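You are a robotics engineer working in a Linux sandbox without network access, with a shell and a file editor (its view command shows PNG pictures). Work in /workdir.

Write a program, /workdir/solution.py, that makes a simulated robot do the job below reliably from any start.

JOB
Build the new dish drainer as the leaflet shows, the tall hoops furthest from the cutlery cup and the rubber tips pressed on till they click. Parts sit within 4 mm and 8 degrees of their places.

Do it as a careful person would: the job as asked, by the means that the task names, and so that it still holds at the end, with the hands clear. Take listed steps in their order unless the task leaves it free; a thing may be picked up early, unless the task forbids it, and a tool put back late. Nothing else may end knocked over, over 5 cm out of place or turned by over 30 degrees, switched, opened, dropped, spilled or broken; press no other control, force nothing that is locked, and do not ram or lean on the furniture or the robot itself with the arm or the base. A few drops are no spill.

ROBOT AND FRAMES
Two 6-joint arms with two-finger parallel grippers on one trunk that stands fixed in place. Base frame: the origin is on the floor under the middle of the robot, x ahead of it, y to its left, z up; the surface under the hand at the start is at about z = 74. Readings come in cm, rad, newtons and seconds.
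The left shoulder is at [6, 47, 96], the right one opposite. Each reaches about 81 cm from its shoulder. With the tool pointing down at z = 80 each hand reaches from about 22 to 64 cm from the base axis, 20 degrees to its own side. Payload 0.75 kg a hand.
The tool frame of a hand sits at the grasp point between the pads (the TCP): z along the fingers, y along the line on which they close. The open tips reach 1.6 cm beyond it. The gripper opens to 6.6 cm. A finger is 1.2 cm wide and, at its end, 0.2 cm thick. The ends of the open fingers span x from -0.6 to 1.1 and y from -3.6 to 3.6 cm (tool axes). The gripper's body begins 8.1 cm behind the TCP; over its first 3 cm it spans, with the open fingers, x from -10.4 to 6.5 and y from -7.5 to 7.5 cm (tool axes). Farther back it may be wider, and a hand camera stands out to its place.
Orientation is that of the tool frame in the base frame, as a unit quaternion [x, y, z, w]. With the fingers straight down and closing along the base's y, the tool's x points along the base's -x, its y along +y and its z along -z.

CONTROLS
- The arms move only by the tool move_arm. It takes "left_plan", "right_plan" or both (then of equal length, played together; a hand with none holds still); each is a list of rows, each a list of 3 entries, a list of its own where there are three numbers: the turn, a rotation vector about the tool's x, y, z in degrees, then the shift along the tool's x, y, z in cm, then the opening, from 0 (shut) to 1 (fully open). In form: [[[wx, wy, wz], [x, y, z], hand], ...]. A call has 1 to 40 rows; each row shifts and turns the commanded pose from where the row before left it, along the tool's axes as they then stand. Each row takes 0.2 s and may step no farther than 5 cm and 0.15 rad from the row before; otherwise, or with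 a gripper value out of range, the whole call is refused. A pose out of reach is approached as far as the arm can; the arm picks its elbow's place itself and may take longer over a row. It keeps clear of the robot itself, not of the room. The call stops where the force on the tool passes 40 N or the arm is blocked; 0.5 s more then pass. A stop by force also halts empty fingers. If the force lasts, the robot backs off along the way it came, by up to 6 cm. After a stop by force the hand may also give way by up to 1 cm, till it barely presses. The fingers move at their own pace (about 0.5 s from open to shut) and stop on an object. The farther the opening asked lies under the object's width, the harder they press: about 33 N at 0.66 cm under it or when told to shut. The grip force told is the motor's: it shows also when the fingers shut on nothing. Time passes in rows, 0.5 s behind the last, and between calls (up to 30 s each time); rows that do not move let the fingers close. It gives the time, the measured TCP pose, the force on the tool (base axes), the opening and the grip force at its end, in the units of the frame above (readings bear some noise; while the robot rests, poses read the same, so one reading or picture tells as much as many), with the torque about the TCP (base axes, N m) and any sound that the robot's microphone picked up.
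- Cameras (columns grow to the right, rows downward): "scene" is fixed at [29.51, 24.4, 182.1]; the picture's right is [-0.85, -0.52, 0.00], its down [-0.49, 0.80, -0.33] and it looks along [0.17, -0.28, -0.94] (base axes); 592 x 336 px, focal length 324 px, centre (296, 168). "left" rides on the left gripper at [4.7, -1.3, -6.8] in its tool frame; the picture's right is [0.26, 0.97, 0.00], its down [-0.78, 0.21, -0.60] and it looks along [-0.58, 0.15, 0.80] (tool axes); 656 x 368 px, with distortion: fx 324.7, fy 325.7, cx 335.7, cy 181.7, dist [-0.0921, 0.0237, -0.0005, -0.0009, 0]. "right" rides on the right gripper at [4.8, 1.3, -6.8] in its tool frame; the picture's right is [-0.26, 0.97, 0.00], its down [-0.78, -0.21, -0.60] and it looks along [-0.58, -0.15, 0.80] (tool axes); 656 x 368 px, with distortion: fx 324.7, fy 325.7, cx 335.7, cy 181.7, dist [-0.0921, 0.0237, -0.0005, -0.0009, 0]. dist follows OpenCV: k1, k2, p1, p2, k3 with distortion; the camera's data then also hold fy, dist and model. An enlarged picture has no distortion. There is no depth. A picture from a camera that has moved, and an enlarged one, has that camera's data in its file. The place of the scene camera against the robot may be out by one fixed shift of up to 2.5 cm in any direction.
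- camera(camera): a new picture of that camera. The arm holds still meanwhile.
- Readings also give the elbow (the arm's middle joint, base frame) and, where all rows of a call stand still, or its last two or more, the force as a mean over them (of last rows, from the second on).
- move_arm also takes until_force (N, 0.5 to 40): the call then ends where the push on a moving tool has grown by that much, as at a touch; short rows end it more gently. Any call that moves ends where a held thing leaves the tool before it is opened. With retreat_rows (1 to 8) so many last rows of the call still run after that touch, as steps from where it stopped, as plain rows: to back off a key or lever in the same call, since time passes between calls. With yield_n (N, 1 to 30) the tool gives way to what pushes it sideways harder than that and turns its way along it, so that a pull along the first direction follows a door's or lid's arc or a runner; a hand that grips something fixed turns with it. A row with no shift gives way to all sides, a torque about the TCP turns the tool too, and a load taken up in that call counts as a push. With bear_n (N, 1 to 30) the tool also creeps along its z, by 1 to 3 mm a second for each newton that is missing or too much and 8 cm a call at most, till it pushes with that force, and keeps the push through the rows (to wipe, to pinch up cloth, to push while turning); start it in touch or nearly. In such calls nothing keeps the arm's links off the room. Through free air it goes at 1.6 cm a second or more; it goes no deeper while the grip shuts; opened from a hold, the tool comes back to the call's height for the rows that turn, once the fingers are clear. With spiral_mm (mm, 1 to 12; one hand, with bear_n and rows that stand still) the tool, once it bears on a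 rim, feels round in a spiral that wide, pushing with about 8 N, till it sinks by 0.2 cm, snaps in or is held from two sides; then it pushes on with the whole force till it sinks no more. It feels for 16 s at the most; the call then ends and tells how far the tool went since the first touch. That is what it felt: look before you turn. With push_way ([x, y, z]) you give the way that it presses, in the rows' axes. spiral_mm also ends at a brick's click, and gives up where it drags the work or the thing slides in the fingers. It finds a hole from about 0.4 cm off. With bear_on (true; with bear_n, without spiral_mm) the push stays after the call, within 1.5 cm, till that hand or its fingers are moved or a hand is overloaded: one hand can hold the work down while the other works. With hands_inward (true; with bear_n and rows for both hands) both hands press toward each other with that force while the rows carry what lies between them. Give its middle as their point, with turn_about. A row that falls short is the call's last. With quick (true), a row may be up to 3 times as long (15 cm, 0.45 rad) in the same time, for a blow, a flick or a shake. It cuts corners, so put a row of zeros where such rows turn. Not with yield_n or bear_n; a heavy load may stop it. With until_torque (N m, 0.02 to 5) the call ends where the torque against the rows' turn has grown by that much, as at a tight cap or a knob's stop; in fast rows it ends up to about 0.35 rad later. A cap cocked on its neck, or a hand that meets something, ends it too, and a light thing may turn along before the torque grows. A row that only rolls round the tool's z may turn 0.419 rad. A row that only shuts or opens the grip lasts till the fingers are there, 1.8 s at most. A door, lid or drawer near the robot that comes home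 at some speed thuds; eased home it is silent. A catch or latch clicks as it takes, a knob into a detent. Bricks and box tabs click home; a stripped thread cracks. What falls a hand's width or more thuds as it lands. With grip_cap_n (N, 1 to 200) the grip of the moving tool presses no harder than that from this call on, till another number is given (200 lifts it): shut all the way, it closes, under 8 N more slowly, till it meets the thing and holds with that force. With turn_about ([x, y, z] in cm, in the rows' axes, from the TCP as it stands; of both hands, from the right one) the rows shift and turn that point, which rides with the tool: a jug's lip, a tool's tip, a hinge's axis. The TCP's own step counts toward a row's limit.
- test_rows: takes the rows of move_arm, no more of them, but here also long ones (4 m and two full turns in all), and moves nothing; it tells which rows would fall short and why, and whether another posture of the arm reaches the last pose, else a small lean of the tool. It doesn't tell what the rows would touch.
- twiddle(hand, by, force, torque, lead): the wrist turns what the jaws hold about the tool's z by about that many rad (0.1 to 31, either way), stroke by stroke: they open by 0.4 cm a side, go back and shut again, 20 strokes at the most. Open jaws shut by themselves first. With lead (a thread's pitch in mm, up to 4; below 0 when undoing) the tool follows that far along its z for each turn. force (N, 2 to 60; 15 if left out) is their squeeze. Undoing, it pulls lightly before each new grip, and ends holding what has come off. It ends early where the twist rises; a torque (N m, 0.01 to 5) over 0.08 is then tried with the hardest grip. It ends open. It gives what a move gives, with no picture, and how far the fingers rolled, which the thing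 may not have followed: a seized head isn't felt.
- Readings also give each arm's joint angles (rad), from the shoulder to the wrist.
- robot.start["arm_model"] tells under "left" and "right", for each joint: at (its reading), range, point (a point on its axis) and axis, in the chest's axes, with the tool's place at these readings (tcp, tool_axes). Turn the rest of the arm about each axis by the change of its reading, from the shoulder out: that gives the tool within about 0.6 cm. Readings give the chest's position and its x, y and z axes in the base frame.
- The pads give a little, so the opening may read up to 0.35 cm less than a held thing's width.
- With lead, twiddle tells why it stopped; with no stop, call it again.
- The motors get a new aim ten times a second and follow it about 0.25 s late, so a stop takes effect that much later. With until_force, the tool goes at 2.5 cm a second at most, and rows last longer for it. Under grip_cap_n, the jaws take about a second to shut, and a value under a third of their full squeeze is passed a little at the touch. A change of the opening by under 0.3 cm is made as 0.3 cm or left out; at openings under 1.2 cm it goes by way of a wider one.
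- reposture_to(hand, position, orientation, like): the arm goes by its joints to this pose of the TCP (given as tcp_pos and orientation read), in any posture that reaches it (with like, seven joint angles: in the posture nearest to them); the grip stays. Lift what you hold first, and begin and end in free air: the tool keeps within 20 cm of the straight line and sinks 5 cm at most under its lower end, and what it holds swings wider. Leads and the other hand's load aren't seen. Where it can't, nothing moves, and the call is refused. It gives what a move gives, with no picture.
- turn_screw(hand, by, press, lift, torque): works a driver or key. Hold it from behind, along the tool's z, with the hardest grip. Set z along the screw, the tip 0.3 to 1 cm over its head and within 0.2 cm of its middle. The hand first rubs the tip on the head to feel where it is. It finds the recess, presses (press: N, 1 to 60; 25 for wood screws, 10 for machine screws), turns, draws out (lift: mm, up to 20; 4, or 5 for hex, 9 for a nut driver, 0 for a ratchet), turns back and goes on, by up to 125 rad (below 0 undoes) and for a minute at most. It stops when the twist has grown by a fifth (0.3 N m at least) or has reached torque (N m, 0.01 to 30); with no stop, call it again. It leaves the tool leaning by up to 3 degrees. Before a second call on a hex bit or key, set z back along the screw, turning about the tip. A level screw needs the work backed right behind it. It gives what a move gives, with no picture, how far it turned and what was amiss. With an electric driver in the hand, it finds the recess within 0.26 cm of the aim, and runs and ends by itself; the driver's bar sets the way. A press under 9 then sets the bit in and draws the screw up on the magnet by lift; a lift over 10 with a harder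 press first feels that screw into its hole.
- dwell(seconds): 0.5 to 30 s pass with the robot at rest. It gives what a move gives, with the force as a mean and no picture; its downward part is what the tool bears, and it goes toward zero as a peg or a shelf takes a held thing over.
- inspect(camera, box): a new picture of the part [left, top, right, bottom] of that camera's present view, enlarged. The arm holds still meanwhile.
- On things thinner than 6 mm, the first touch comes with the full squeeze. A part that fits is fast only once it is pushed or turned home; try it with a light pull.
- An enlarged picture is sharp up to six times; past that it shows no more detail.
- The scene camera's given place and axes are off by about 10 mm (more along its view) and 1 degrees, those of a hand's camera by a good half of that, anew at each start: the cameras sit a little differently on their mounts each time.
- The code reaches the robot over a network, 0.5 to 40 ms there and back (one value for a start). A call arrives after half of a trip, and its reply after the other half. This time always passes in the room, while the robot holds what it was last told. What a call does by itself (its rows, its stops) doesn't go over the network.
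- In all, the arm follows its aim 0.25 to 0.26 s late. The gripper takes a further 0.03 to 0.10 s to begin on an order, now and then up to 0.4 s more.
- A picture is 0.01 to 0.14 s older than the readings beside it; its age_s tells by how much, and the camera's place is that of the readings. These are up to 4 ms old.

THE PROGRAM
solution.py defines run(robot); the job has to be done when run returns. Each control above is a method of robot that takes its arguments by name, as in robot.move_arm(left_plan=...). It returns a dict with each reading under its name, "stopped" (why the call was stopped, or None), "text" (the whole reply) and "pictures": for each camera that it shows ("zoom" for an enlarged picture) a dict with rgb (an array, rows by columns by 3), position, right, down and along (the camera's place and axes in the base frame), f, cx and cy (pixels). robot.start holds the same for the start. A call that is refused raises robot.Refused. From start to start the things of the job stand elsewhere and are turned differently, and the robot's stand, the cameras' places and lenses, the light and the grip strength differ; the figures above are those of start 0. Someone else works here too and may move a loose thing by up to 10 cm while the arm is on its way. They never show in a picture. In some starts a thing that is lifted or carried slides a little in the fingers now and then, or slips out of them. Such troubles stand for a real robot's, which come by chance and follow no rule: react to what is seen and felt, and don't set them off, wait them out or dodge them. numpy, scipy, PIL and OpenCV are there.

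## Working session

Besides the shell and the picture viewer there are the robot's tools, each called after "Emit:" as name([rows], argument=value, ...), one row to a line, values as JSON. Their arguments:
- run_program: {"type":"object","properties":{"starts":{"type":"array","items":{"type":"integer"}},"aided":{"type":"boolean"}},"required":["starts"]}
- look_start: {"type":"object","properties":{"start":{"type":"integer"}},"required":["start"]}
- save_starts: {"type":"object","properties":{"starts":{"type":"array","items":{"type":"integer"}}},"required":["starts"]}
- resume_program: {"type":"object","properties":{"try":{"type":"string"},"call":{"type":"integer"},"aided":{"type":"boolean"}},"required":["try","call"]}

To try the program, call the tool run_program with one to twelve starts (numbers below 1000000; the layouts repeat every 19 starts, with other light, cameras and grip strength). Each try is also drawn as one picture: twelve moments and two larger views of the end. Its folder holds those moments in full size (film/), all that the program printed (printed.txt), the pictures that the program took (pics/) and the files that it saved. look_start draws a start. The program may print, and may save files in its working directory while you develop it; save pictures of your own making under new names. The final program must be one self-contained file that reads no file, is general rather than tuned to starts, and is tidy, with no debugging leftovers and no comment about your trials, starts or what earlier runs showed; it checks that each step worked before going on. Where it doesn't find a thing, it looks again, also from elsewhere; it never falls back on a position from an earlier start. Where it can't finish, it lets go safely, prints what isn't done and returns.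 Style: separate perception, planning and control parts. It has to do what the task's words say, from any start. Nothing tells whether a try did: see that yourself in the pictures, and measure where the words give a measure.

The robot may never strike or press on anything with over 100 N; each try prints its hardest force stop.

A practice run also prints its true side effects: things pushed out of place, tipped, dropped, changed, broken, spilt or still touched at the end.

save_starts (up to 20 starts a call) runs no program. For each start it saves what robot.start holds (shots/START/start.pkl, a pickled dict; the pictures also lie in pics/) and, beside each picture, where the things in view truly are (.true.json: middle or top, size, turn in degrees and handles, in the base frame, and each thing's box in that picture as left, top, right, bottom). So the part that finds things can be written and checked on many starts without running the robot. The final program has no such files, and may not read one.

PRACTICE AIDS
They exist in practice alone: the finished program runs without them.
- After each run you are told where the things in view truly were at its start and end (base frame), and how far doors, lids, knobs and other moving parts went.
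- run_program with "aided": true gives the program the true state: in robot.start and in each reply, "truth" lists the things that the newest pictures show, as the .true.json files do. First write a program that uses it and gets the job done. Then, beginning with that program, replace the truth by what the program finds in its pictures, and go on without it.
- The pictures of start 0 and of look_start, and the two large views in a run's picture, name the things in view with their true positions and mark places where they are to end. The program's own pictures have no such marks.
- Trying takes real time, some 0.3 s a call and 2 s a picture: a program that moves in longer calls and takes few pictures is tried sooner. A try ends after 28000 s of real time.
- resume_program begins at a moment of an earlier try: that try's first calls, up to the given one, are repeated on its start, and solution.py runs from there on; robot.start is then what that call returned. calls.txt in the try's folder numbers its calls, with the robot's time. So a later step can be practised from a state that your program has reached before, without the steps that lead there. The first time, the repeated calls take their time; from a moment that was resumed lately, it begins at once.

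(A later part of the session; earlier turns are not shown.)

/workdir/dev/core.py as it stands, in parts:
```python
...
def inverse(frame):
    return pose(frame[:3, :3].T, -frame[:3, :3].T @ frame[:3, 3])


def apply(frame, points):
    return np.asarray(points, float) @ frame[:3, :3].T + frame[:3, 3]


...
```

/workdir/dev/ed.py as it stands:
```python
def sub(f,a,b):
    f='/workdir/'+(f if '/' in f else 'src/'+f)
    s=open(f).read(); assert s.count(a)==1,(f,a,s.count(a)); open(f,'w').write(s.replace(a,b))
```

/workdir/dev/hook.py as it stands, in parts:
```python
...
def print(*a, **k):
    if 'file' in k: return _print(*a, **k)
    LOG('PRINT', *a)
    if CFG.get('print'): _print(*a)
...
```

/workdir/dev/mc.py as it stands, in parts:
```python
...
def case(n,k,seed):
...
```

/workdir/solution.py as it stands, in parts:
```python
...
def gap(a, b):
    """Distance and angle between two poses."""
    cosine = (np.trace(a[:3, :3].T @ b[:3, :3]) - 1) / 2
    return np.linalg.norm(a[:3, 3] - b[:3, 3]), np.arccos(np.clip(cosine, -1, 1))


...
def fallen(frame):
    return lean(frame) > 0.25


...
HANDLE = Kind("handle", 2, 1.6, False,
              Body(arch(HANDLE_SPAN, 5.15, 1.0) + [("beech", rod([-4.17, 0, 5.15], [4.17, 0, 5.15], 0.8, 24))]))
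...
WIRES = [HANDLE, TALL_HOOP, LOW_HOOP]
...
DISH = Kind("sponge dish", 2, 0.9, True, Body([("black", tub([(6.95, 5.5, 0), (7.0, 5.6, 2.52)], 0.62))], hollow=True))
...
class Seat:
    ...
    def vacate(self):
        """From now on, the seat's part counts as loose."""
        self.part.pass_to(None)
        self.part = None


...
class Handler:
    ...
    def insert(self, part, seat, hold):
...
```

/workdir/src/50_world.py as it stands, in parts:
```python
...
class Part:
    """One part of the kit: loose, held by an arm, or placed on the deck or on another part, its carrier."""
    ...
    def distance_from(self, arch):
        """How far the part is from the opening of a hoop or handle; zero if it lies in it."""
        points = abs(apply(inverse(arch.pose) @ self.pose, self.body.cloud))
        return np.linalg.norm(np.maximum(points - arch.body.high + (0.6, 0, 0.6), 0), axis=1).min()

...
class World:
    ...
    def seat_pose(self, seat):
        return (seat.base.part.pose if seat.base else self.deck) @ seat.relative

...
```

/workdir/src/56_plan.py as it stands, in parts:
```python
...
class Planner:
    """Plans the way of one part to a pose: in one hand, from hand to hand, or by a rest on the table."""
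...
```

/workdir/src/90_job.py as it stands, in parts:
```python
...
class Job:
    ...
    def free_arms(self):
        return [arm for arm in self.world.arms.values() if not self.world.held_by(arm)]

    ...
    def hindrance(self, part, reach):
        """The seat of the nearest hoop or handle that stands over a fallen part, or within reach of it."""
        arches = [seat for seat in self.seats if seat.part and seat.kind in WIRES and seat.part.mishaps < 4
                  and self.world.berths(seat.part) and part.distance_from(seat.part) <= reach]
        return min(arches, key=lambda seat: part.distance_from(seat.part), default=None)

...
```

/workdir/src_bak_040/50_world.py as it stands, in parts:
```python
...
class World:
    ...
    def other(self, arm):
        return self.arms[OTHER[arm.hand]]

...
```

```bash
cd /workdir && cat src/90_job.py
```

```text
# ======================================================================================
# The job
# ======================================================================================
class Job:
    """Fills the seats one by one, and puts right what goes wrong on the way."""

    PATIENCE = 20

    def __init__(self, robot):
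        self.world = World(both_arms(robot))
        self.mover = Mover(self.world)
        self.inspector = Inspector(self.world, self.mover)
        self.handler = Handler(self.world, self.mover, self.inspector)
        self.seats, self.urgent = leaflet_steps(), None
        # A fit to a useless picture may end in a ValueError.
        self.failures = (Trouble, robot.Refused, ValueError)

    def missing(self):
        wanted = collections.Counter(seat.kind for seat in self.seats)
        return wanted - collections.Counter(part.kind for part in self.world.parts)

    def free_arms(self):
        return [arm for arm in self.world.arms.values() if not self.world.held_by(arm)]

    def nearest_arm(self, place):
        return min(self.free_arms(), key=lambda arm: np.linalg.norm(arm.chain.shoulder - place))

    def look_over(self, middle, reach, kinds, upright):
        """Takes the missing parts of these kinds that are within reach of middle into the world."""
        world = self.world
        arms = [self.nearest_arm(np.r_[middle, world.table])] if abs(middle[1]) > 12 else self.free_arms()
        search = self.inspector.seek(arms, np.r_[middle - reach, world.table], np.r_[middle + reach, world.table + 14])
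        for kind in kinds if search else []:
            if count := self.missing()[kind]:
                world.parts += [Part(world, kind, frame) for frame in search.find(kind, count, world.things(), upright)]

    def survey(self, hint=None):
        """Finds all missing parts: on their trays, round the hinted place, or anywhere on the table."""
        world, known = self.world, list(self.world.parts)
        for wider in (0, 4, 8):
            for place, kinds in TRAYS:
                if sum(self.missing()[kind] for kind in kinds) > (hint is not None and not wider):
                    self.look_over(apply(world.leaflet, [*place, 0])[:2], np.array([20, 17]) + wider, kinds, True)
            if self.missing() and hint is not None:
                self.look_over(hint[:2], np.array([13, 13]) + wider, self.missing(), False)
        for place in itertools.product((0, -25, 25, -48, 48), (-8, 12)):
            if self.missing():
                self.look_over(apply(world.leaflet, [*place, 0])[:2], np.array([17, 17]), self.missing(), False)
        if self.missing():
            raise Trouble("not found: " + ", ".join(kind.name for kind in self.missing()))
        world.surveyed = True
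        for part in world.parts:
            if part not in known and (part.kind is TIP and hint is not None or part.kind is POST and fallen(part.pose)):
                self.inspector.which_way_round(self.nearest_arm(part.pose[:3, 3]), part)

    def find_anew(self, part):
        """Searches for a lost part. If no hand had it, its neighbours may have been moved as well."""
        world, hint = self.world, apply(part.pose, part.body.middle)
        gone = [other for other in world.parts if other is part or other.carrier is part
                or not (part.holder or part.placed or other.holder or other.placed)]
        world.parts = [other for other in world.parts if other not in gone]
        for seat in self.seats:
            seat.part = None if seat.part in gone else seat.part
        try:
            self.clear_hands()
        finally:
            world.surveyed = False
        self.take_stock(hint)

    def take_stock(self, hint=None):
        self.clear_hands()
        self.inspector.deck(self.nearest_arm(self.world.deck[:3, 3]))
        self.survey(hint)

    def clear_hands(self):
        for arm in self.world.arms.values():
            if not self.world.held_by(arm) and arm.jaws == 0:
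                arm.set_jaws(arm.opening + 1.25)
            self.mover.withdraw(arm)

    def recover(self, part, lost):
        """After a mishap with this part: gets the hands clear and finds out where the part is."""
        part.mishaps += 1
        if part.holder:
            part.holder.feel()
            if part.holder.emptied:
                return self.find_anew(part)
            if lost and not self.inspector.near_hand(part):
                self.handler.put_away(part)
        if lost and not part.holder:
            return self.find_anew(part)
        self.clear_hands()
        if not part.holder:
            self.inspector.at_rest(self.nearest_arm(part.pose[:3, 3]), part)
        elif part.kind is TIP:
            # A tip that has turned in the fingers would not stand the press.
            self.inspector.in_hand(part)
            if part.shift_from(inverse(part.grasp.frame)) > 0.45:
                self.handler.put_away(part)

    def choose(self, seat):
        """The part to go on with, and the best plan for it. A part in a hand comes first, then a stray one in reach,
        unless that has long resisted: the others may be in its way."""
        world, best = self.world, NO_PLAN
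        loose = [part for part in world.parts if part.kind is seat.kind and not part.placed]
        loose = sorted([part for part in loose if part.holder] or loose, key=lambda part: part.pose[0, 3])
        strays = [part for part in loose if part.mishaps < 5
                  and (fallen(part.pose) or abs(apply(inverse(world.deck), part.pose[:3, 3])[0]) < 18)]
        chosen = min(strays or loose, key=lambda part: part.mishaps)
        for candidates in (strays, [part for part in loose if part not in strays]):
            for part in [] if best.way else candidates:
                plan = Planner(world, part, world.seat_pose(seat)).plan(best.cost - 0.3)
                if plan.cost < best.cost - 0.3:
                    best, chosen = plan, part
        return chosen, best

    def advance(self, seat, part, plan):
        """Does the next step toward filling a seat or, with no seat, toward setting the part down."""
        if part.holder and (not plan.way or part.mishaps % 7 == 6):
            self.handler.put_away(part)
            raise Trouble(f"the {part.kind.name} has to be taken up anew")
        if not plan.way:
            raise Trouble(f"no way was found to bring the {part.kind.name} to its place")
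        if not part.holder:
            self.handler.pick(part, plan.first)
        elif plan.way == "pass":
            self.handler.hand_over(part, plan.second)
        elif plan.way == "rest" or not seat:
            self.handler.set_down(part, plan.second)
            self.inspector.at_rest(plan.second.arm.partner if seat else plan.second.arm, part)
        else:
            self.handler.insert(part, seat, plan.second)
            self.urgent = None

    def hindrance(self, part, reach):
        """The seat of the nearest hoop or handle that stands over a fallen part, or within reach of it."""
        arches = [seat for seat in self.seats if seat.part and seat.kind in WIRES and seat.part.mishaps < 4
                  and self.world.berths(seat.part) and part.distance_from(seat.part) <= reach]
        return min(arches, key=lambda seat: part.distance_from(seat.part), default=None)

    def take_out(self, seat):
        """Takes a part out of its seat again, and stands it on its tray."""
        part, berth = seat.part, self.world.berths(seat.part)[0]
        plan = Planner(self.world, part, berth).plan(roundabout=False)
        if plan.way:
            seat.vacate()
        self.advance(None, part, plan)
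        part.home = berth
        self.inspector.in_hand(part)
        for _ in range(2):
            if part.holder:
                self.advance(None, part, Planner(self.world, part, berth).plan(roundabout=False))

    def attempt(self, action, part=None):
        """Does something, with this part or with none, and recovers if it goes wrong."""
        for _ in range(4):
            try:
                return action()
            except self.failures as trouble:
                print(f"Looking again, as {trouble}.")
                lost = isinstance(trouble, Lost) and trouble.part in self.world.parts
                part = trouble.part if lost else part
                action = functools.partial(self.recover, part, lost) if part in self.world.parts else self.take_stock
        raise Trouble("one mishap followed another")

    def empty_seat(self):
        """The first empty seat that suits what a hand holds, or the urgent kind. A part that sits badly is loose."""
        for seat in self.seats:
            if seat.part and not self.world.seated(seat):
                print(f"The {seat.kind.name} does not sit right.")
                seat.part.mishaps += 1
                seat.vacate()
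        first = [part.kind for part in self.world.parts if part.holder] or [self.urgent]
        empty = [seat for seat in self.seats if not seat.part and (not seat.base or seat.base.part)]
        return min(empty, key=lambda seat: seat.kind not in first, default=None)

    def overreach(self, seat):
        """How far to draw the deck in, if this seat is far for the right hand. It always stays near its first place."""
        world = self.world
        beyond = np.linalg.norm(world.seat_pose(seat)[:2, 3] - world.arms["right"].chain.shoulder[:2]) - 65.5
        allowed = 3.5 - gap(world.deck, world.leaflet)[0]
        return min(beyond + 2, allowed) if beyond > 0 and allowed > 1 and len(self.free_arms()) == 2 else 0

    def draw_near(self, distance):
        self.handler.draw_deck(hold_on_deck(self.world, self.world.arms["right"]), distance)

    def build(self):
        steps = collections.Counter()
        while seat := self.empty_seat():
            steps[seat] += 1
            if steps[seat] > self.PATIENCE:
                raise Trouble(f"the {seat.kind.name} would not go in")
            if spare := next((part for part in self.world.parts if part.holder and part.kind is not seat.kind), None):
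                self.attempt(functools.partial(self.handler.put_away, spare), spare)
                continue
            if self.missing():
                self.attempt(self.survey)
            part, plan = self.choose(seat)
            too_far = seat.kind is DISH or not (plan.way or fallen(part.pose))
            if fallen(part.pose) and not part.holder and (hindrance := self.hindrance(part, 0 if plan.way else 4)):
                self.urgent = part.kind
                self.attempt(functools.partial(self.take_out, hindrance), hindrance.part)
            elif too_far and steps[seat] % 4 and (distance := self.overreach(seat)):
                self.attempt(functools.partial(self.draw_near, distance))
            else:
                self.attempt(functools.partial(self.advance, seat, part, plan), part)

    def check(self):
        """Looks at all parts once more, and tells whether they sit as they should."""
        for part in self.inspector.overview([seat.part for seat in self.seats]):
            self.inspector.at_rest(self.nearest_arm(part.pose[:3, 3]), part)
        return not self.empty_seat()

    def complete(self):
        for _ in range(4):
            self.build()
            if self.attempt(self.check):
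                return
        raise Trouble("not all parts stay in their places")

    def park(self):
        """Takes the arms aside, in two rounds, as one may be in the other's way."""
        for arm in 2 * list(self.world.arms.values()):
            with contextlib.suppress(*self.failures):
                self.mover.park(arm)

    def leave(self):
        """Puts down what the hands hold, and takes them out of the way."""
        for part in [part for part in self.world.parts if part.holder]:
            with contextlib.suppress(*self.failures):
                self.handler.put_away(part)
        self.park()

    def run(self):
        try:
            self.park()
            self.inspector.calibrate()
            self.complete()
            print("The drainer is built.")
        except self.failures as trouble:
            undone = collections.Counter(seat.kind.name for seat in self.seats if not seat.part)
            print(f"Gave up: {trouble}. Not put in:", ", ".join(f"{name} ({count})" for name, count in undone.items()))
        finally:
            self.leave()


def run(robot):
    Job(robot).run()
```

```bash
cd /workdir && cat src/50_world.py
```

```text
# ======================================================================================
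# Planning: what is where, and free ways through it
# ======================================================================================
ROOMY = 2.4
OVER_THE_TABLE = Body([("deck", block((20, -80, 0), (90, 80, TABLE_Z + 13.5)))])


def travel_cost(start, end):
    return np.sum(abs(end - start) * [1, 1, 1, 0.5, 0.5, 0.3], axis=-1)


class Part:
    """One part of the kit: loose, held by an arm, or placed on the deck or on another part, its carrier."""

    def __init__(self, world, kind, frame):
        self.world, self.kind, self.body = world, kind, kind.body
        self.holder, self.grasp, self.placed, self.carrier = None, None, False, None
        self.relative, self.home, self.mishaps = frame, frame, 0

    @property
    def base(self):
        if self.placed:
            return self.carrier.pose if self.carrier else self.world.deck
        return self.holder.tool if self.holder else np.eye(4)

    @property
    def pose(self):
        return self.base @ self.relative

    @pose.setter
    def pose(self, frame):
        self.relative = inverse(self.base) @ frame

    def shift_from(self, relative):
        """How far the part has got from this earlier pose against its base."""
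        return np.linalg.norm(apply(relative, self.body.marks) - apply(self.relative, self.body.marks), axis=1).max()

    def distance_from(self, arch):
        """How far the part is from the opening of a hoop or handle; zero if it lies in it."""
        points = abs(apply(inverse(arch.pose) @ self.pose, self.body.cloud))
        return np.linalg.norm(np.maximum(points - arch.body.high + (0.6, 0, 0.6), 0), axis=1).min()

    def pass_to(self, holder, grasp=None, seat=None):
        frame = self.pose
        self.holder, self.grasp, self.placed = holder, grasp, seat is not None
        self.carrier = seat.base.part if seat and seat.base else None
        self.pose = frame


class World:
    """The arms, the deck and the parts. Until it is surveyed, anything may stand anywhere on the table."""

    def __init__(self, arms):
        self.arms, self.parts = arms, []
        self.table, self.deck, self.leaflet = TABLE_Z, None, None
        self.surveyed = False

    def held_by(self, arm):
        return next((part for part in self.parts if part.holder is arm), None)

    def seat_pose(self, seat):
        return (seat.base.part.pose if seat.base else self.deck) @ seat.relative

    def seated(self, seat):
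        """Whether the seat's part sits as it should."""
        part = seat.part
        if part.kind is TIP or seat.base and not seat.base.part:
            return True
        error = inverse(self.seat_pose(seat)) @ part.pose
        turn = abs(wrapped(heading(error), np.pi)) if part.kind.turns == 2 else 0
        steepest = 0.05 if part.body.hollow else min(0.39 / part.body.middle[2], 0.115)
        return np.hypot(*error[:2, 3]) < 0.55 and -0.6 < error[2, 3] < 0.34 and turn < 0.1 and lean(error) < steepest

    def berths(self, part):
        """The empty places from which standing parts of this one's kind were taken; its own comes first."""
        homes = [other.home for other in [part, *self.parts] if other.kind is part.kind and not fallen(other.home)]
        return [home for home in homes if all(gap(home, other.pose)[0] > 2 for other in self.parts)]

    def things(self, without=()):
        """The (body, pose) pairs of the parts and the deck's fittings."""
        parts = [(part.body, part.pose) for part in self.parts
                 if part not in without and not (part.carrier and part.carrier in without)]
        return parts + [(DECK, self.deck)] * (self.deck is not None and DECK not in without)

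    def robot_in_view(self, arm, q):
        """What of the robot may show in this arm's camera when it stands at readings q."""
        return [(finger_body(arm.opening), arm.chain.tool(q)), (PLATFORM, np.eye(4)), *arm.partner.shape()]


class Space:
    """What one arm, and the part that it may carry, has to keep clear of."""

    # Room to be left in addition by the three links, the palm, the fingers and a carried part.
    EXTRA = (1.2, 1.2, 0.8, 0.6, 0.0, 0.0)

    def __init__(self, world, arm, without=(), others=None, loaded=True):
        self.arm, self.floor, held = arm, world.table + TRAY_FLOOR, world.held_by(arm)
        self.carried = (held.body, held.relative) if held and loaded else None
        others = arm.partner.shape() if others is None else others
        things = [*world.things([*without, held]), *others, (PLATFORM_EDGE, np.eye(4))]
        self.clouds = [apply(frame, body.cloud) for body, frame in things]
        self.lows = np.array([cloud.min(axis=0) for cloud in self.clouds])
        self.highs = np.array([cloud.max(axis=0) for cloud in self.clouds])
        solids = [(body, np.eye(4)) for body in [PLATFORM, TRUNK] + [OVER_THE_TABLE] * (not world.surveyed)]
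        anchor = world.deck if world.leaflet is None else world.leaflet
        solids += [(DECK_PLATE, world.deck), (LEAFLET, anchor)] * (anchor is not None)
        self.solids = [(body, inverse(frame)) for body, frame in solids]
        if anchor is None:
            # Walls may stand close beside the shoulders, though not where the arm is now.
            across = np.vstack([apply(frame, body.corners) for body, frame in arm.shape()[1:]])[:, 1]
            self.walls = min(-57, across.min() - ROOMY), max(57, across.max() + ROOMY)
        else:
            self.walls = np.clip(anchor[1, 3] + np.array([-60, 60]), [-62, 57], [-57, 62])

    def clearance(self, q, opening, enough=ROOMY):
        things = self.arm.shape(q, opening)
        if self.carried:
            things.append((self.carried[0], things[-1][1] @ self.carried[1]))
        placed = [apply(frame, body.corners) for body, frame in things]
        folded = 3 * (things[1][0].distances(apply(inverse(things[1][1]), placed[3])).min() - 0.4)
        ends, across = np.vstack(placed[2:]), np.vstack(placed[1:])[:, 1]
        spare = np.repeat(np.subtract(0.7, 2 * np.array(self.EXTRA[2:len(placed)])), list(map(len, placed[2:])))
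        least = min(enough, folded, (ends[:, 2] - self.floor + spare).min(),
                    across.min() - self.walls[0], self.walls[1] - across.max(),
                    *((body.distances(apply(back, ends)) + spare).min() for body, back in self.solids))
        for (body, frame), corners, extra in zip(things, placed, self.EXTRA):
            near = np.all((self.lows < corners.max(axis=0) + least + extra)
                          & (self.highs > corners.min(axis=0) - least - extra), axis=1)
            if least > 0 and near.any():
                points = np.vstack([self.clouds[k] for k in np.nonzero(near)[0]])
                least = body.clearance(frame, points, least + extra) - extra
        return least

    def roomy(self, q, opening):
        return self.clearance(q, opening) > ROOMY - 0.01

    def way_out(self, tool, direction, opening, least=0.0, most=17.0):
        """The nearest pose in this direction that is roomy, or else the roomiest that can be reached along it."""
        chain, best = self.arm.chain, (-np.inf, tool)
        last = chain.reach(tool)
        tightest = min(self.clearance(last, opening), 0.6) - 0.4
        for distance in np.arange(least, most + 0.1):
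            there = shifted(tool, direction * distance)
            q = chain.reach(there)
            if chain.room(q) < min(chain.room(last), -0.03) or abs(q - last).max() > 0.8:
                break
            last, clearance = q, self.clearance(q, opening)
            if clearance > best[0] - 0.02:
                best = (clearance, there)
            if not tightest < clearance < ROOMY - 0.01:
                break
        return best[1]


class Route:
    """A way through a space. It keeps about as clear as its ends are; where an end is tight, it soon gains room."""

    def __init__(self, space, start, end, opening):
        self.space, self.ends, self.opening = space, np.array([start, end]), opening
        self.margins = np.array([0.85 * space.clearance(q, opening) - 0.05 for q in self.ends])
        self.wanted = max(self.margins.min(), 0.5)

    @staticmethod
    def _sweep(start, end):
        """About how far the hand goes between these readings."""
        return np.sum(abs(end - start) * [60, 60, 50, 25, 30, 13], axis=-1)

    def _free(self, q, wanted):
        need = min(wanted, *self.margins + 0.1 * self._sweep(self.ends, q))
        return self.space.clearance(q, self.opening, need + 0.01) >= need

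    def _passable(self, start, end, wanted=None):
        wanted = wanted or self.wanted
        count = int(self._sweep(start, end) / max(1.7 * wanted, 1.2)) + 1
        shares = sorted(np.arange(1, count + 1) / count, key=lambda share: abs(share - 0.5))
        return all(self._free(start + (end - start) * share, wanted) for share in shares)

    def _shortened(self, path):
        """The waypoints after the first, without those that can be skipped."""
        k = next(k for k in range(len(path) - 1, 0, -1) if k == 1 or self._passable(path[0], path[k]))
        return [path[k]] + (self._shortened(path[k:]) if k + 1 < len(path) else [])

    def _level_way(self, height):
        """The way that lifts the load till it hangs so high over the floor and takes it straight across, or None."""
        chain, (body, relative) = self.space.arm.chain, self.space.carried
        plain = np.linspace(*self.ends, 2 + int(self._sweep(*self.ends) / 35))
        tools = np.array([chain.tool(q) for q in plain])
        tools[:, :3, 3] = np.linspace(*tools[[0, -1], :3, 3], len(tools))
        tools[:, 2, 3] += [max(self.space.floor + height - apply(tool @ relative, body.corners)[:, 2].min(), 0)
                           for tool in tools]
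        across = chain.reach(tools)
        cramped = chain.room(across).min() < min(0, *chain.room(self.ends)) - 0.01 or abs(across - plain).max() > 1
        if cramped or not all(self._passable(a, b, 0.8 * ROOMY) for a, b in zip(across, across[1:])):
            return None
        if self._passable(self.ends[0], across[0]) and self._passable(across[-1], self.ends[1]):
            return [q for q in across if abs(self.ends - q).max(axis=1).min() > 0.01] + [self.ends[1]]
        return None

    def waypoints(self, trail):
        """A load is carried a little higher than it has to be; a hand alone goes straight. If that fails, ways are
        grown from both ends till they meet; the first of them leads back along the trail by which the arm came."""
        lows = filter(None, map(self._level_way, np.arange(7, 22, 1.5))) if self.space.carried else ()
        for way in itertools.islice(lows, 1, 2):
            return way
        if self._passable(*self.ends):
            return [self.ends[1]]
        random, trees, tried = np.random.default_rng(0), [[[end]] for end in self.ends], max(0.6 * self.wanted, 0.5)
        for q in itertools.takewhile(lambda q: self._passable(trees[0][-1][-1], q, tried), reversed(trail)):
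            trees[0].append([*trees[0][-1], q])
        for attempt in range(500):
            own, other = trees[attempt % 2], trees[1 - attempt % 2]
            branch = own[random.integers(len(own))]
            q = branch[-1] + random.normal(size=6) * [0.2, 0.15, 0.25, 0.15, 0.25, 0.2] * min(attempt / 20, 1)
            q += random.uniform(0, 0.3) * (other[0][0] - branch[-1]) - random.uniform(0, 0.25) * np.eye(6)[1]
            if self.space.arm.chain.room(q) > 0 and self._free(q, self.wanted) and self._passable(branch[-1], q):
                own.append([*branch, q])
                nearest = min(other, key=lambda twig: travel_cost(q, twig[-1]))
                if self._passable(q, nearest[-1]):
                    path = own[-1] + nearest[::-1]
                    return self._shortened(path[::-1] if attempt % 2 else path)
        return None
```

```bash
cd /workdir && grep -n "berths\|hindrance\|take_out\|distance_from\|\.home" src/*.py dev/hook.py | grep -v "^src/90_job\|^src/50_world"; sed -n 1,200p dev/hook.py | grep -n "take_out\|for name in" ; cat dev/mc2.py | head -70; grep -n "def vacate" -A8 src/*.py
```

```text
src/56_plan.py:160:        if (back := self._carry(self.starts, part.home, "rest")).way:
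src/56_plan.py:166:        askew = part.home @ part.grasp.frame @ part.relative
src/56_plan.py:167:        sunk = apply(part.home, part.body.corners)[:, 2].min() - apply(askew, part.body.corners)[:, 2].min()
src/76_handler.py:56:        part.home = part.pose
src/76_handler.py:60:        if fallen(part.home):
dev/hook.py:75:for c, names in [(Handler, 'pick hand_over set_down insert draw_deck put_away'), (Inspector, 'calibrate'), (Job, 'survey recover find_anew check take_out')]:
dev/hook.py:207:            for p in job.world.parts: p.home = getattr(p, 'home', p.pose)
75:for c, names in [(Handler, 'pick hand_over set_down insert draw_deck put_away'), (Inspector, 'calibrate'), (Job, 'survey recover find_anew check take_out')]:
"""offline: would a plan exist with other parts out of the way?"""
from mc import *
for k in map(int,sys.argv[2:]):
    res=collections.Counter()
    for s in range(int(sys.argv[1])):
        job,seat,part=case((s*7+k)%19,k,s*20+k); w=job.world
        if part.pose is None: continue
        allp=list(w.parts); tag='none'
        for name,keep in [('plan',lambda p:True),('loose',lambda p:p.placed),('wires',lambda p:p.placed and p.kind not in WIRES)]:
            w.parts=[p for p in allp if p is part or keep(p)]
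            if Planner(w,part,w.seat_pose(seat)).plan().way: tag=name; break
        res[tag]+=1
    print(k,seat.kind.name,dict(res),flush=True)
src/20_kit.py:71:    def vacate(self):
src/20_kit.py-72-        """From now on, the seat's part counts as loose."""
src/20_kit.py-73-        self.part.pass_to(None)
src/20_kit.py-74-        self.part = None
src/20_kit.py-75-
src/20_kit.py-76-
src/20_kit.py-77-def leaflet_steps():
src/20_kit.py-78-    """All seats, in the order in which they are filled."""
src/20_kit.py-79-    handles = [Seat(HANDLE, [u, 0, DECK_FLOOR]) for u in SOCKETS[16:20:2, 0]]
```

```bash
cd /workdir && cat src/76_handler.py
```

```text
# ======================================================================================
# Control: handling parts
# ======================================================================================
TCP = np.zeros((1, 3))


def cornered(corner, tilt, aside, twist=0.0):
    """Tilts a box down toward this corner of its bottom, shifts it that way along both its sides, and twists it."""
    way = np.sign(corner) * (1, 1, 0)
    return pose(rot_z(twist) @ rotation(tilt * cross(Z, way)), corner + aside * way) @ pose(None, -corner)


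class Handler:
    """Picks parts up, passes them from hand to hand, sets them down and puts them in their seats."""

    def __init__(self, world, mover, inspector):
        self.world, self.mover, self.inspector = world, mover, inspector

    def _grip(self, arm, part, grasp):
        """Goes in from the stand-off and shuts the jaws on the part."""
        tool = part.pose @ grasp.frame
        arm.glide(backed(tool, STAND_OFF * 0.65), 5)
        arm.settle(backed(tool, STAND_OFF * 0.6), TCP, 0.1)
        arm.glide(tool, 3)
        if np.linalg.norm(arm.miss(tool, TCP)) > 0.7 or arm.settle(tool, TCP, 0.12, tries=3) > 0.3:
            raise Trouble(f"the fingers did not get round the {part.kind.name}")
        if not max(grasp.width - 0.55, 0.08) < arm.grip() < grasp.width + 0.35:
            arm.set_jaws(grasp.opening)
            raise Trouble(f"the fingers did not close on the {part.kind.name}")

    def _let_go(self, part, seat=None):
        arm, opening = part.holder, part.grasp.opening
        part.pass_to(None, seat=seat)
        arm.bear(arm.q, 0)
        arm.set_jaws(opening)
        arm.glide(backed(arm.tool, STAND_OFF), 4)
        self.mover.withdraw(arm)

    def _approach(self, arm, part, grasp):
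        """Takes the open hand to the stand-off before a part."""
        tool = part.pose @ grasp.frame
        ready = backed(tool, STAND_OFF)
        self.mover.withdraw(arm)
        arm.set_jaws(grasp.opening)
        self.mover.bring(arm, Space(self.world, arm, others=[]).way_out(ready, Z, grasp.opening), [ready, tool])
        arm.glide(ready, 8)

    def pick(self, part, hold):
        arm, grasp = hold.arm, hold.grasp
        part.pose = hold.frame
        self._approach(arm, part, grasp)
        if not self.inspector.glance(arm, part):
            self.inspector.at_rest(arm, part)
            self._approach(arm, part, grasp)
        self._grip(arm, part, grasp)
        part.home = part.pose
        part.pass_to(arm, grasp)
        arm.glide(shifted(arm.tool, 2.5 * Z), 4)
        self.mover.withdraw(arm)
        if fallen(part.home):
            self.mover.disentangle(arm)

    def hand_over(self, part, hold):
        giver, taker, grasp = part.holder, hold.arm, hold.grasp
        self.mover.bring(giver, hold.frame @ inverse(part.relative))
        self.inspector.in_hand(part)
        if hands_apart(part.grasp.moved(inverse(part.relative)), grasp, giver.hand) < 0.3:
            raise Trouble(f"the {part.kind.name} has slid in the fingers")
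        tool = part.pose @ grasp.frame
        taker.set_jaws(grasp.opening)
        self.mover.bring(taker, Space(self.world, taker).way_out(tool, -tool[:3, 2], grasp.opening, STAND_OFF))
        self._grip(taker, part, grasp)
        opening = part.grasp.opening
        part.pass_to(taker, grasp)
        giver.set_jaws(opening)
        giver.glide(Space(self.world, giver).way_out(giver.tool, -giver.tool[:3, 2], opening, STAND_OFF), 5)

    def _over(self, part, frame, height):
        """The tool pose that holds the part so high over this pose."""
        return shifted(frame, height * Z) @ inverse(part.relative)

    def _stops(self, part, frame):
        """Tool poses on the way down to this pose of the part, and on the way off without it."""
        there = self._over(part, frame, 0)
        return [shifted(backed(there, back), rise * Z) for back in (0, STAND_OFF) for rise in (0, 6, 12)]

    def _bring_over(self, part, frame, height):
        arm, low = part.holder, self._over(part, frame, height)
        self.mover.bring(arm, Space(self.world, arm, others=[]).way_out(low, Z, arm.opening), self._stops(part, frame))

    def _check_in_hand(self, part, frame):
        """Measures how the part sits in the fingers, and gives up the way to frame if that has changed much."""
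        before = part.relative
        self.inspector.in_hand(part)
        if part.shift_from(before) > (0.7 if part.kind is TIP else 1.2):
            raise Trouble(f"the {part.kind.name} has slid in the fingers")
        self.mover.make_room(part.holder, self._stops(part, frame))

    def set_down(self, part, hold):
        arm = part.holder
        self._bring_over(part, hold.frame, 3)
        self._check_in_hand(part, hold.frame)
        arm.glide(self._over(part, hold.frame, 0.6), 5)
        arm.glide(self._over(part, hold.frame, -0.1), 2)
        part.pose = hold.frame
        self._let_go(part)

    def put_away(self, part):
        """Gets rid of a held part, with no look at how it sits in the fingers."""
        plan = Planner(self.world, part, None).way_down()
        if not plan.way:
            raise Trouble(f"no place was found to lay the {part.kind.name} down")
        self._bring_over(part, plan.second.frame, 3)
        part.holder.glide(self._over(part, plan.second.frame, 0.15), 3)
        self._let_go(part)

    def draw_deck(self, hold, distance):
        """Takes the deck by its ledge and draws it so far toward the robot. It turns a little as it comes."""
        world, arm, ledge = self.world, hold.arm, Part(self.world, LEDGE, hold.frame)
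        self._approach(arm, ledge, hold.grasp)
        self._grip(arm, ledge, hold.grasp)
        start, way = arm.tool, -world.deck[:3, 1]
        q = arm.chain.reach(shifted(start, distance * way))
        for force in range(0, 22, 3):
            arm.bear(q, force, way)
            if (arm.tool - start)[:3, 3] @ way > distance - 0.5:
                break
        arm.bear(arm.q, 0)
        shift = (arm.tool - start)[:3, 3] * (1, 1, 0)
        world.deck = shifted(world.deck @ LEDGE_PLACE, shift) @ pose(rot_z(-0.035 * shift @ way)) @ inverse(LEDGE_PLACE)
        arm.set_jaws(hold.grasp.opening)
        arm.glide(backed(arm.tool, STAND_OFF), 4)
        self.inspector.deck(arm)

    def _goal(self, part, seat):
        """The seat's pose, turned as the part is."""
        return min(self.world.seat_pose(seat) @ turns(part.kind), key=lambda frame: gap(frame, part.pose)[1])

    def _offset(self, part, goal):
        """How far the part's feet are beside their places, and how high over them."""
        offsets = apply(part.pose, part.body.feet) - apply(goal, part.body.feet)
        return np.linalg.norm(offsets[:, :2], axis=1).max(), offsets[:, 2].mean()

    def _line_up(self, part, goal):
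        """Comes down in short steps till the part is just over its seat and in line with it."""
        arm, depth = part.holder, part.kind.depth
        for tolerance in (0.07, 0.09, 0.12, 0.15, 0.19, 0.23):
            arm.glide(self._over(part, goal, depth + 1.5), 5)
            for height in (1.1, 0.8, 0.55, 0.35):
                arm.follow([arm.chain.reach(self._over(part, goal, depth + height))], 0.15, learn=0.6)
            if self._offset(part, goal)[0] < tolerance:
                break
        return self._offset(part, goal)[0]

    def _sink(self, part, goal, height, enough):
        """Lowers a part toward this height. If it is held up above enough, it is pressed straight down so that its seat
        can guide it. Tells whether it got that low."""
        arm = part.holder
        arm.glide(self._over(part, goal, height), 3)
        for force in (4, 7):
            if (reached := self._offset(part, goal)[1]) > enough:
                arm.bear(arm.chain.reach(self._over(part, goal, reached)), force)
        return self._offset(part, goal)[1] < enough

    def _lower(self, part, goal):
        """Lowers a part into its seat as far as it goes freely. Tells whether it is in, and has not swung past it."""
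        self._line_up(part, goal)
        start, depth = self._offset(part, goal)[1], part.kind.depth
        stages = [(start - 0.9, start - 0.7)] + [(height, height + 0.8) for height in np.arange(depth - 2.0, 0.5, -2.2)]
        if not all(self._sink(part, goal, *stage) for stage in stages):
            return False
        self._sink(part, goal, -0.35, 0.45)
        part.holder.relax()
        self.inspector.held(part, 0.2)
        self.mover.make_room(part.holder, self._stops(part, goal))
        aside, height = self._offset(part, goal)
        return aside < 0.7 and height < 0.9

    def _entry(self, part, goal, dip):
        """The corner by which a tub goes in, and its tilt: firmly held, steep, and with room for the hand."""
        arm, space = part.holder, Space(self.world, part.holder, others=[], loaded=False)

        def rating(entry):
            corner, tilt = entry
            q = arm.chain.reach(self._over(part, goal @ cornered(corner, tilt, 0.1), dip))
            way = unit(apply(goal, corner) - goal[:3, 3])
            firmness = way @ (0.3 * (arm.tool - part.pose)[:3, 3] + 0.2 * unit(arm.tool[:3, 3] - arm.chain.shoulder))
            return 4 * min(space.clearance(q, arm.opening), 10 * arm.chain.room(q), 0.3) + firmness + 8 * tilt

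        tilts = [tilt for tilt in (0.06, 0.09) if tilt * part.body.high[2] < 0.5]
        return max(itertools.product(part.body.feet, tilts), key=rating)

    def _tip_in(self, part, goal):
        """Brings a tub in by one corner, moves that into the corner of the frame, and presses it there while the tub is
        righted with a wiggle. Tells whether it has gone down."""
        arm, dip = part.holder, part.kind.depth - 0.7
        corner, tilt = self._entry(part, goal, dip)
        self._line_up(part, goal @ cornered(corner, tilt, -0.3))
        for aside in (-0.3, 0.3):
            arm.glide(self._over(part, goal @ cornered(corner, tilt, aside), dip), 2)
        push = goal[:3, :3] @ [*1.5 * np.sign(corner[:2]), -4]
        for share, twist in [(1, 0), (0.4, 0), (0.3, 0.03), (0.2, -0.03), (0, 0)]:
            arm.glide(self._over(part, goal @ cornered(corner, share * tilt, 0.1, twist), 0), 2.4, push)
        return self._offset(part, goal)[1] < 0.55

    def _press(self, part, goal):
        """Presses a tip ever harder, bringing it back in line as it drifts, till it clicks. Tells whether it did.
        If the hand gets right down with no click, the tip is giving way in the fingers."""
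        arm, snaps, aim, lowest = part.holder, part.holder.snaps, goal, 0.17 - 0.1 * min(part.mishaps, 4)
        self._line_up(part, goal)
        arm.glide(self._over(part, goal, 0.5), 3)
        for force in (6, 10, 14, 18, 22) if self._offset(part, goal)[1] < 1.3 else ():
            aside, height = self._offset(part, goal)
            if arm.snaps > snaps or aside > 0.6 or height < lowest or force > 10 and height > 0.9:
                break
            aim = shifted(aim, (aside > 0.3) * (goal - part.pose)[:3, 3] * (0.5, 0.5, 0))
            arm.bear(arm.chain.reach(self._over(part, aim, 0)), force)
        if arm.snaps == snaps:
            # The tip may yet click as the hand eases off. It then takes the post along, which has to go down again.
            arm.glide(self._over(part, goal, 0.9), 2)
            if arm.snaps > snaps:
                arm.glide(self._over(part, goal, 0.1), 2)
        return arm.snaps > snaps

    def insert(self, part, seat, hold):
        arm, observer, height = part.holder, part.holder.partner, part.kind.depth + 2
        self._bring_over(part, hold.frame, height)
        if seat.base:
            self.inspector.at_rest(observer, seat.base.part)
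            if not self.world.seated(seat.base):
                raise Trouble(f"the {seat.base.kind.name} has shifted")
        elif self.inspector.deck(observer) > 1.0:
            raise Trouble("the deck has been moved")
        arm.glide(self._over(part, self._goal(part, seat), height + 3), 8)
        self._check_in_hand(part, self._goal(part, seat))
        goal = self._goal(part, seat)
        put_in = self._press if part.kind is TIP else self._tip_in if part.body.hollow else self._lower
        if not put_in(part, shifted(goal, 0.12 * (part.mishaps > 1) * rot_z(2.4 * part.mishaps) @ X)):
            arm.glide(shifted(arm.tool, (height - self._offset(part, goal)[1]) * Z), 4)
            raise Trouble(f"the {part.kind.name} did not go in")
        part.pose, seat.part = goal, part
        self._let_go(part, seat)
        self.inspector.at_rest(observer, part)
```

```bash
cd /workdir && cat >> src/56_plan.py <<'EOF'


class Clearing:
    """Plans which standing hoops and handles give way to a fallen part, and to which berths on the trays they go."""

    def __init__(self, world, part, goal):
        self.world, self.part, self.goal = world, part, goal

    def _after(self, moves):
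        """The world after these (wire, berth) moves. A wire with no berth is taken as gone."""
        world = copy.copy(self.world)
        world.parts = [part for part in world.parts if part not in dict(moves)]
        world.parts += [Part(world, wire.kind, berth) for wire, berth in moves if berth is not None]
        return world

    def _suffices(self, moves, gone):
        world = self._after(moves + [(wire, None) for wire in gone])
        return bool(Planner(world, self.part, self.goal).plan().way)

    def _hindrances(self, blocked):
        """The wires that stand over the part and, if it is blocked, the fewest others that have to go with them."""
        distance = self.part.distance_from
        wires = sorted((wire for wire in self.world.parts if wire.kind in WIRES and wire.mishaps < 4
                        and not (wire.holder or fallen(wire.pose)) and distance(wire) < 18 * blocked + 0.01
                        and self.world.berths(wire)), key=distance)
        over = [wire for wire in wires if distance(wire) < 0.01]
        if wires == over or over and self._suffices([], over) or not self._suffices([], wires):
            return over
        for wire in wires[len(over):][::-1]:
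            others = [other for other in wires if other is not wire]
            wires = others if self._suffices([], others) else wires
        return wires

    def moves(self, blocked):
        """The (wire, berth) pairs, in the order in which they are to be done."""
        wires, moves = self._hindrances(blocked), []
        for k, wire in enumerate(wires):
            world = self._after(moves)
            berths = [berth for berth in self.world.berths(wire) if all(berth is not taken for _, taken in moves)]
            usable = (berth for berth in berths if Planner(world, wire, berth).plan(roundabout=False).way
                      and self._suffices([*moves, (wire, berth)], wires[k + 1:]))
            moves += [(wire, berth) for berth in itertools.islice(usable, 1)]
        return moves
EOF
python3 - <<'EOF'
import sys
sys.path.insert(0,'dev')
from ed import sub
sub('src/50_world.py','''        """The empty places from which standing parts of this one's kind were taken; its own comes first."""
        homes = [other.home for other in [part, *self.parts] if other.kind is part.kind and not fallen(other.home)]
        return [home for home in homes if all(gap(home, other.pose)[0] > 2 for other in self.parts)]''',
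'''        """The empty places from which standing wires as wide as this one were taken; its own comes first."""
        homes = [other.home for other in [part, *(other for other in self.parts if other is not part)]
                 if other.kind in WIRES and (other.kind is HANDLE) == (part.kind is HANDLE)]
        return [home for home in homes
                if not fallen(home) and all(gap(home, other.pose)[0] > 2 for other in self.parts)]''')
sub('src/90_job.py','''    def hindrance(self, part, reach):
        """The seat of the nearest hoop or handle that stands over a fallen part, or within reach of it."""
        arches = [seat for seat in self.seats if seat.part and seat.kind in WIRES and seat.part.mishaps < 4
                  and self.world.berths(seat.part) and part.distance_from(seat.part) <= reach]
        return min(arches, key=lambda seat: part.distance_from(seat.part), default=None)

    def take_out(self, seat):
        """Takes a part out of its seat again, and stands it on its tray."""
        part, berth = seat.part, self.world.berths(seat.part)[0]
        plan = Planner(self.world, part, berth).plan(roundabout=False)
        if plan.way:
            seat.vacate()
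''','''    def take_out(self, part, berth):
        """Takes a hoop or handle out of its seat, or from where it stands, to a berth on its tray."""
        plan = Planner(self.world, part, berth).plan(roundabout=False)
        for seat in self.seats:
            if plan.way and seat.part is part:
                seat.vacate()
''')
sub('src/90_job.py','''    def attempt(self, action, part=None):''','''    def clear_way(self, part, seat, blocked):
        """Moves the hoops and handles that hinder a fallen part. Tells whether there were any."""
        moves = Clearing(self.world, part, self.world.seat_pose(seat)).moves(blocked)
        for wire, berth in moves:
            self.urgent = part.kind
            if wire in self.world.parts and len(self.free_arms()) == 2:
                self.attempt(functools.partial(self.take_out, wire, berth), wire)
        return bool(moves)

    def attempt(self, action, part=None):''')
sub('src/90_job.py','''            too_far = seat.kind is DISH or not (plan.way or fallen(part.pose))
            if fallen(part.pose) and not part.holder and (hindrance := self.hindrance(part, 0 if plan.way else 4)):
                self.urgent = part.kind
                self.attempt(functools.partial(self.take_out, hindrance), hindrance.part)
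            elif too_far and''','''            if fallen(part.pose) and not part.holder and self.clear_way(part, seat, not plan.way):
                continue
            too_far = seat.kind is DISH or not (plan.way or fallen(part.pose))
            if too_far and''')
EOF
python3 build.py && awk 'length>120' solution.py; cat dev/mc.py; ls runs/064_start205/state | tail -5; sed -n 190,230p dev/hook.py
```

```text
"""offline: is there a plan for parts that lie at random places?  mc.py kindindex.. """
from sim import *
import collections
def lying(w,kind,r,part):
    for _ in range(500):
        side=1 if kind in (HANDLE,TALL_HOOP,LOW_HOOP) else -1
        u=r.uniform(-42,8) if side>0 else r.uniform(-10,42); v=r.uniform(-17,13)
        ondeck=abs(u)<17.5 and abs(v)<12
        rest=rot_x(np.pi/2*r.choice([-1,1]))
        if kind is TIP: rest=rot_x(r.choice([0,1,1,1,2])*np.pi/2)
        if kind.body.hollow: rest=[np.eye(3),rot_x(np.pi/2),rot_x(np.pi),rotation(Y*np.pi/2)][r.integers(4)]
        tilt=rotation(r.normal(size=3)*(0.15 if (ondeck or abs(u)>22) and not kind.stands and r.random()<.6 else 0))
        F=pose(rot_z(r.uniform(0,7))@tilt@rest,[0,0,0]); F=shifted(F,apply(w.deck,[u,v,0])-apply(F,kind.body.middle))
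        F=shifted(F,Z*(74+(1.4 if ondeck else .4*(abs(u)>20))-apply(F,kind.body.corners)[:,2].min()))
        pts=apply(F,kind.body.cloud)
        if apply(inverse(w.deck),pts)[:,1].max()>14: continue
        for k in range(6):
            if all(b.clearance(f,pts+Z*k*.3,1)>0 for b,f in w.things([part])+[(DECK_PLATE,w.deck)] if k or b is not DECK_PLATE or not ondeck): return shifted(F,Z*k*.3)
def case(n,k,seed):
    job=layout(n); w=job.world; r=np.random.default_rng(seed)
    for seat in job.seats[:k]:
        part=min((p for p in w.parts if p.kind is seat.kind and not p.placed),key=lambda p:p.pose[0,3])
        part.pass_to(None,seat=seat); part.pose=w.seat_pose(seat); seat.part=part
    seat=job.seats[k]; part=min((p for p in w.parts if p.kind is seat.kind and not p.placed),key=lambda p:p.pose[0,3])
    if seat.kind is DISH and (d:=job.overreach(seat)): w.deck=shifted(w.deck,-d*w.deck[:3,1])
    part.pose=lying(w,seat.kind,r,part)
    return job,seat,part
if __name__=='__main__':
  for k in map(int,sys.argv[2:]):
    res=collections.Counter(); T=[]
    for s in range(int(sys.argv[1])):
        job,seat,part=case((s*7+k)%19,k,s*20+k); w=job.world; t=time.time()
        pl=Planner(w,part,w.seat_pose(seat)); plan=pl.plan(); T.append(time.time()-t)
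        if plan.way: res[plan.way]+=1
        else:
            us=[int(np.isfinite(st.least).sum()) for st in pl.starts.values()]
            ok=[int(sum(np.isfinite(st.hold(i).cost) for i in range(len(st.choices)))) for st in pl.starts.values()]
            res['nopick' if not sum(ok) else 'noway']+=1
            print('   ',s,apply(inverse(w.deck)@part.pose,part.body.middle).round(1),'x%.0f lean %.0f'%(part.pose[0,3],np.degrees(lean(part.pose))),us,ok,flush=True)
    print(seat.kind.name,dict(res),'t %.1f max %.0f'%(np.mean(T),max(T)),flush=True)
01_151.pkl
02_231.pkl
03_284.pkl
04_349.pkl
05_399.pkl
    except Trouble:
        LOG('FOLLOW FAILED', s.hand, 'from', q0, 'aim', a0, 'path', np.array(path)[[0, -1]].round(2).tolist(), len(path), 'at', s.q); raise
    _L.setdefault('moves', []).append((s.hand, len(path), k.get('learn', 0), q0, path[-1], s.aim, s.q, s.way.copy(), t0, s.chain.load(s.q), s.chain.jacobian(s.q)))
Arm.follow = _fo2
_print = print
def print(*a, **k):
    if 'file' in k: return _print(*a, **k)
    LOG('PRINT', *a)
    if CFG.get('print'): _print(*a)
_run = run
def run(robot):
    robot = _L['robot'] = _Robot(robot)
    try:
        if CFG.get('states'): CFG['state'] = CFG['states'][int(os.getcwd().split('start')[-1])]
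        if CFG.get('state'):
            job = _U(open(CFG['state'], 'rb')).load(); _L['calls'] = int(CFG['state'].split('_')[-1][:-4])
            job.urgent = None
            for p in job.world.parts: p.home = getattr(p, 'home', p.pose)
            for h, a in job.world.arms.items(): a.partner = job.world.arms[OTHER[h]]; a.trail = getattr(a, 'trail', collections.deque(maxlen=8))
            if 'script' in CFG: CFG['script'](job)
            else: job.complete(); job.leave()
        elif 'script' in CFG: CFG['script'](Job(robot))
        else: _run(robot)
    except _Stop: pass
    except Exception:
        LOG(traceback.format_exc()); _print(traceback.format_exc()[-300:])
    pickle.dump(_L.get('moves'), open('moves.pkl', 'wb'))
    import resource; LOG('END real %.0f cpu %.0f mb %.0f' % (time.time() - _L['t0'], time.process_time(), resource.getrusage(0).ru_maxrss / 1024))
```

```bash
cd /workdir && cat > dev/mc3.py <<'EOF'
"""offline: Clearing for parts at random places"""
from mc import *
for k in map(int,sys.argv[2:]):
    res=collections.Counter()
    for s in range(int(sys.argv[1])):
        job,seat,part=case((s*7+k)%19,k,s*20+k); w=job.world
        if part.relative is None or not fallen(part.pose): continue
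        plan=Planner(w,part,w.seat_pose(seat)).plan(); t=time.time()
        mv=Clearing(w,part,w.seat_pose(seat)).moves(not plan.way)
        res[(bool(plan.way),len(mv))]+=1
        if mv or not plan.way: print('  ',s,bool(plan.way),apply(inverse(w.deck)@part.pose,part.body.middle).round(1),[(a.kind.name,a.placed,apply(inverse(w.deck),b[:3,3]).round(0).tolist()) for a,b in mv],'%.0fs'%(time.time()-t),flush=True)
    print(k,seat.kind.name,dict(res),flush=True)
EOF
cd dev && (timeout 400 python3 mc3.py 14 5 2>&1 | tail -20 > /tmp/a.txt & timeout 400 python3 mc3.py 14 9 11 2>&1 | tail -30 > /tmp/b.txt; wait; cat /tmp/a.txt /tmp/b.txt)
```

```text
   1 True [-34.  -17.    0.7] [('low hoop', False, [-35.0, 4.0, 0.0])] 1s
   2 True [-21.6   3.1   1.6] [('handle', True, [-27.0, -9.0, 0.0])] 1s
   3 True [-39.6  -1.5   3.4] [('low hoop', False, [-37.0, 3.0, 0.0])] 1s
   4 True [-39.8  -2.8   1.4] [('low hoop', False, [-32.0, 10.0, 0.0])] 1s
   5 True [-15.    1.4   2.7] [('handle', True, [-26.0, -9.0, 0.0]), ('tall hoop', True, [-34.0, -8.0, 0.0])] 5s
   7 True [-40.6  -1.8   1.8] [('low hoop', False, [-33.0, 3.0, 0.0])] 1s
   9 True [-6.7 -9.9  2.7] [('tall hoop', True, [-40.0, 5.0, 0.0]), ('tall hoop', True, [-32.0, -11.0, 0.0])] 1s
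   12 True [-21.6  -2.9   1.6] [('handle', True, [-25.0, -11.0, 0.0])] 1s
5 tall hoop {(True, 0): 6, (True, 1): 6, (True, 2): 2}
   0 True [ 1.5 -8.4  3.2] [('low hoop', True, [-30.0, 7.0, 0.0]), ('low hoop', True, [-39.0, -8.0, 0.0]), ('low hoop', True, [-31.0, -8.0, 0.0])] 6s
   3 False [-13.   -1.2   3.2] [('handle', True, [-24.0, -11.0, 0.0]), ('tall hoop', True, [-32.0, -11.0, 0.0]), ('tall hoop', True, [-41.0, -10.0, 0.0])] 5s
   5 True [-14.8   8.2   4.1] [('handle', True, [-25.0, -10.0, 0.0])] 1s
   11 False [-3.  -2.9  3.2] [('tall hoop', True, [-44.0, 7.0, 0.0]), ('low hoop', True, [-31.0, -9.0, 0.0]), ('low hoop', True, [-40.0, -9.0, 0.0]), ('tall hoop', True, [-36.0, 6.0, 0.0]), ('tall hoop', True, [-44.0, -9.0, 0.0])] 28s
9 low hoop {(True, 3): 1, (True, 0): 10, (False, 3): 1, (True, 1): 1, (False, 5): 1}
   0 True [14.3 -8.7  3.6] [('handle', True, [-23.0, 5.0, 0.0])] 1s
   2 True [11.9 -2.2  3.3] [('handle', True, [-26.0, 6.0, 0.0])] 1s
   6 False [21.9  2.6  1.1] [('handle', True, [-24.0, 5.0, 0.0])] 8s
   9 False [-3.3 -0.   3.6] [('low hoop', True, [-31.0, -10.0, 0.0]), ('tall hoop', True, [-43.0, 6.0, 0.0])] 27s
   10 True [13.2 -5.7  3.3] [('handle', True, [-26.0, 9.0, 0.0])] 2s
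   12 False [-2.6 -3.4  2.3] [('low hoop', True, [-29.0, 6.0, 0.0]), ('tall hoop', True, [-34.0, 7.0, 0.0]), ('tall hoop', True, [-42.0, 8.0, 0.0]), ('low hoop', True, [-31.0, -9.0, 0.0]), ('low hoop', True, [-39.0, -8.0, 0.0])] 6s
11 post {(True, 1): 3, (True, 0): 8, (False, 1): 1, (False, 2): 1, (False, 5): 1}
```

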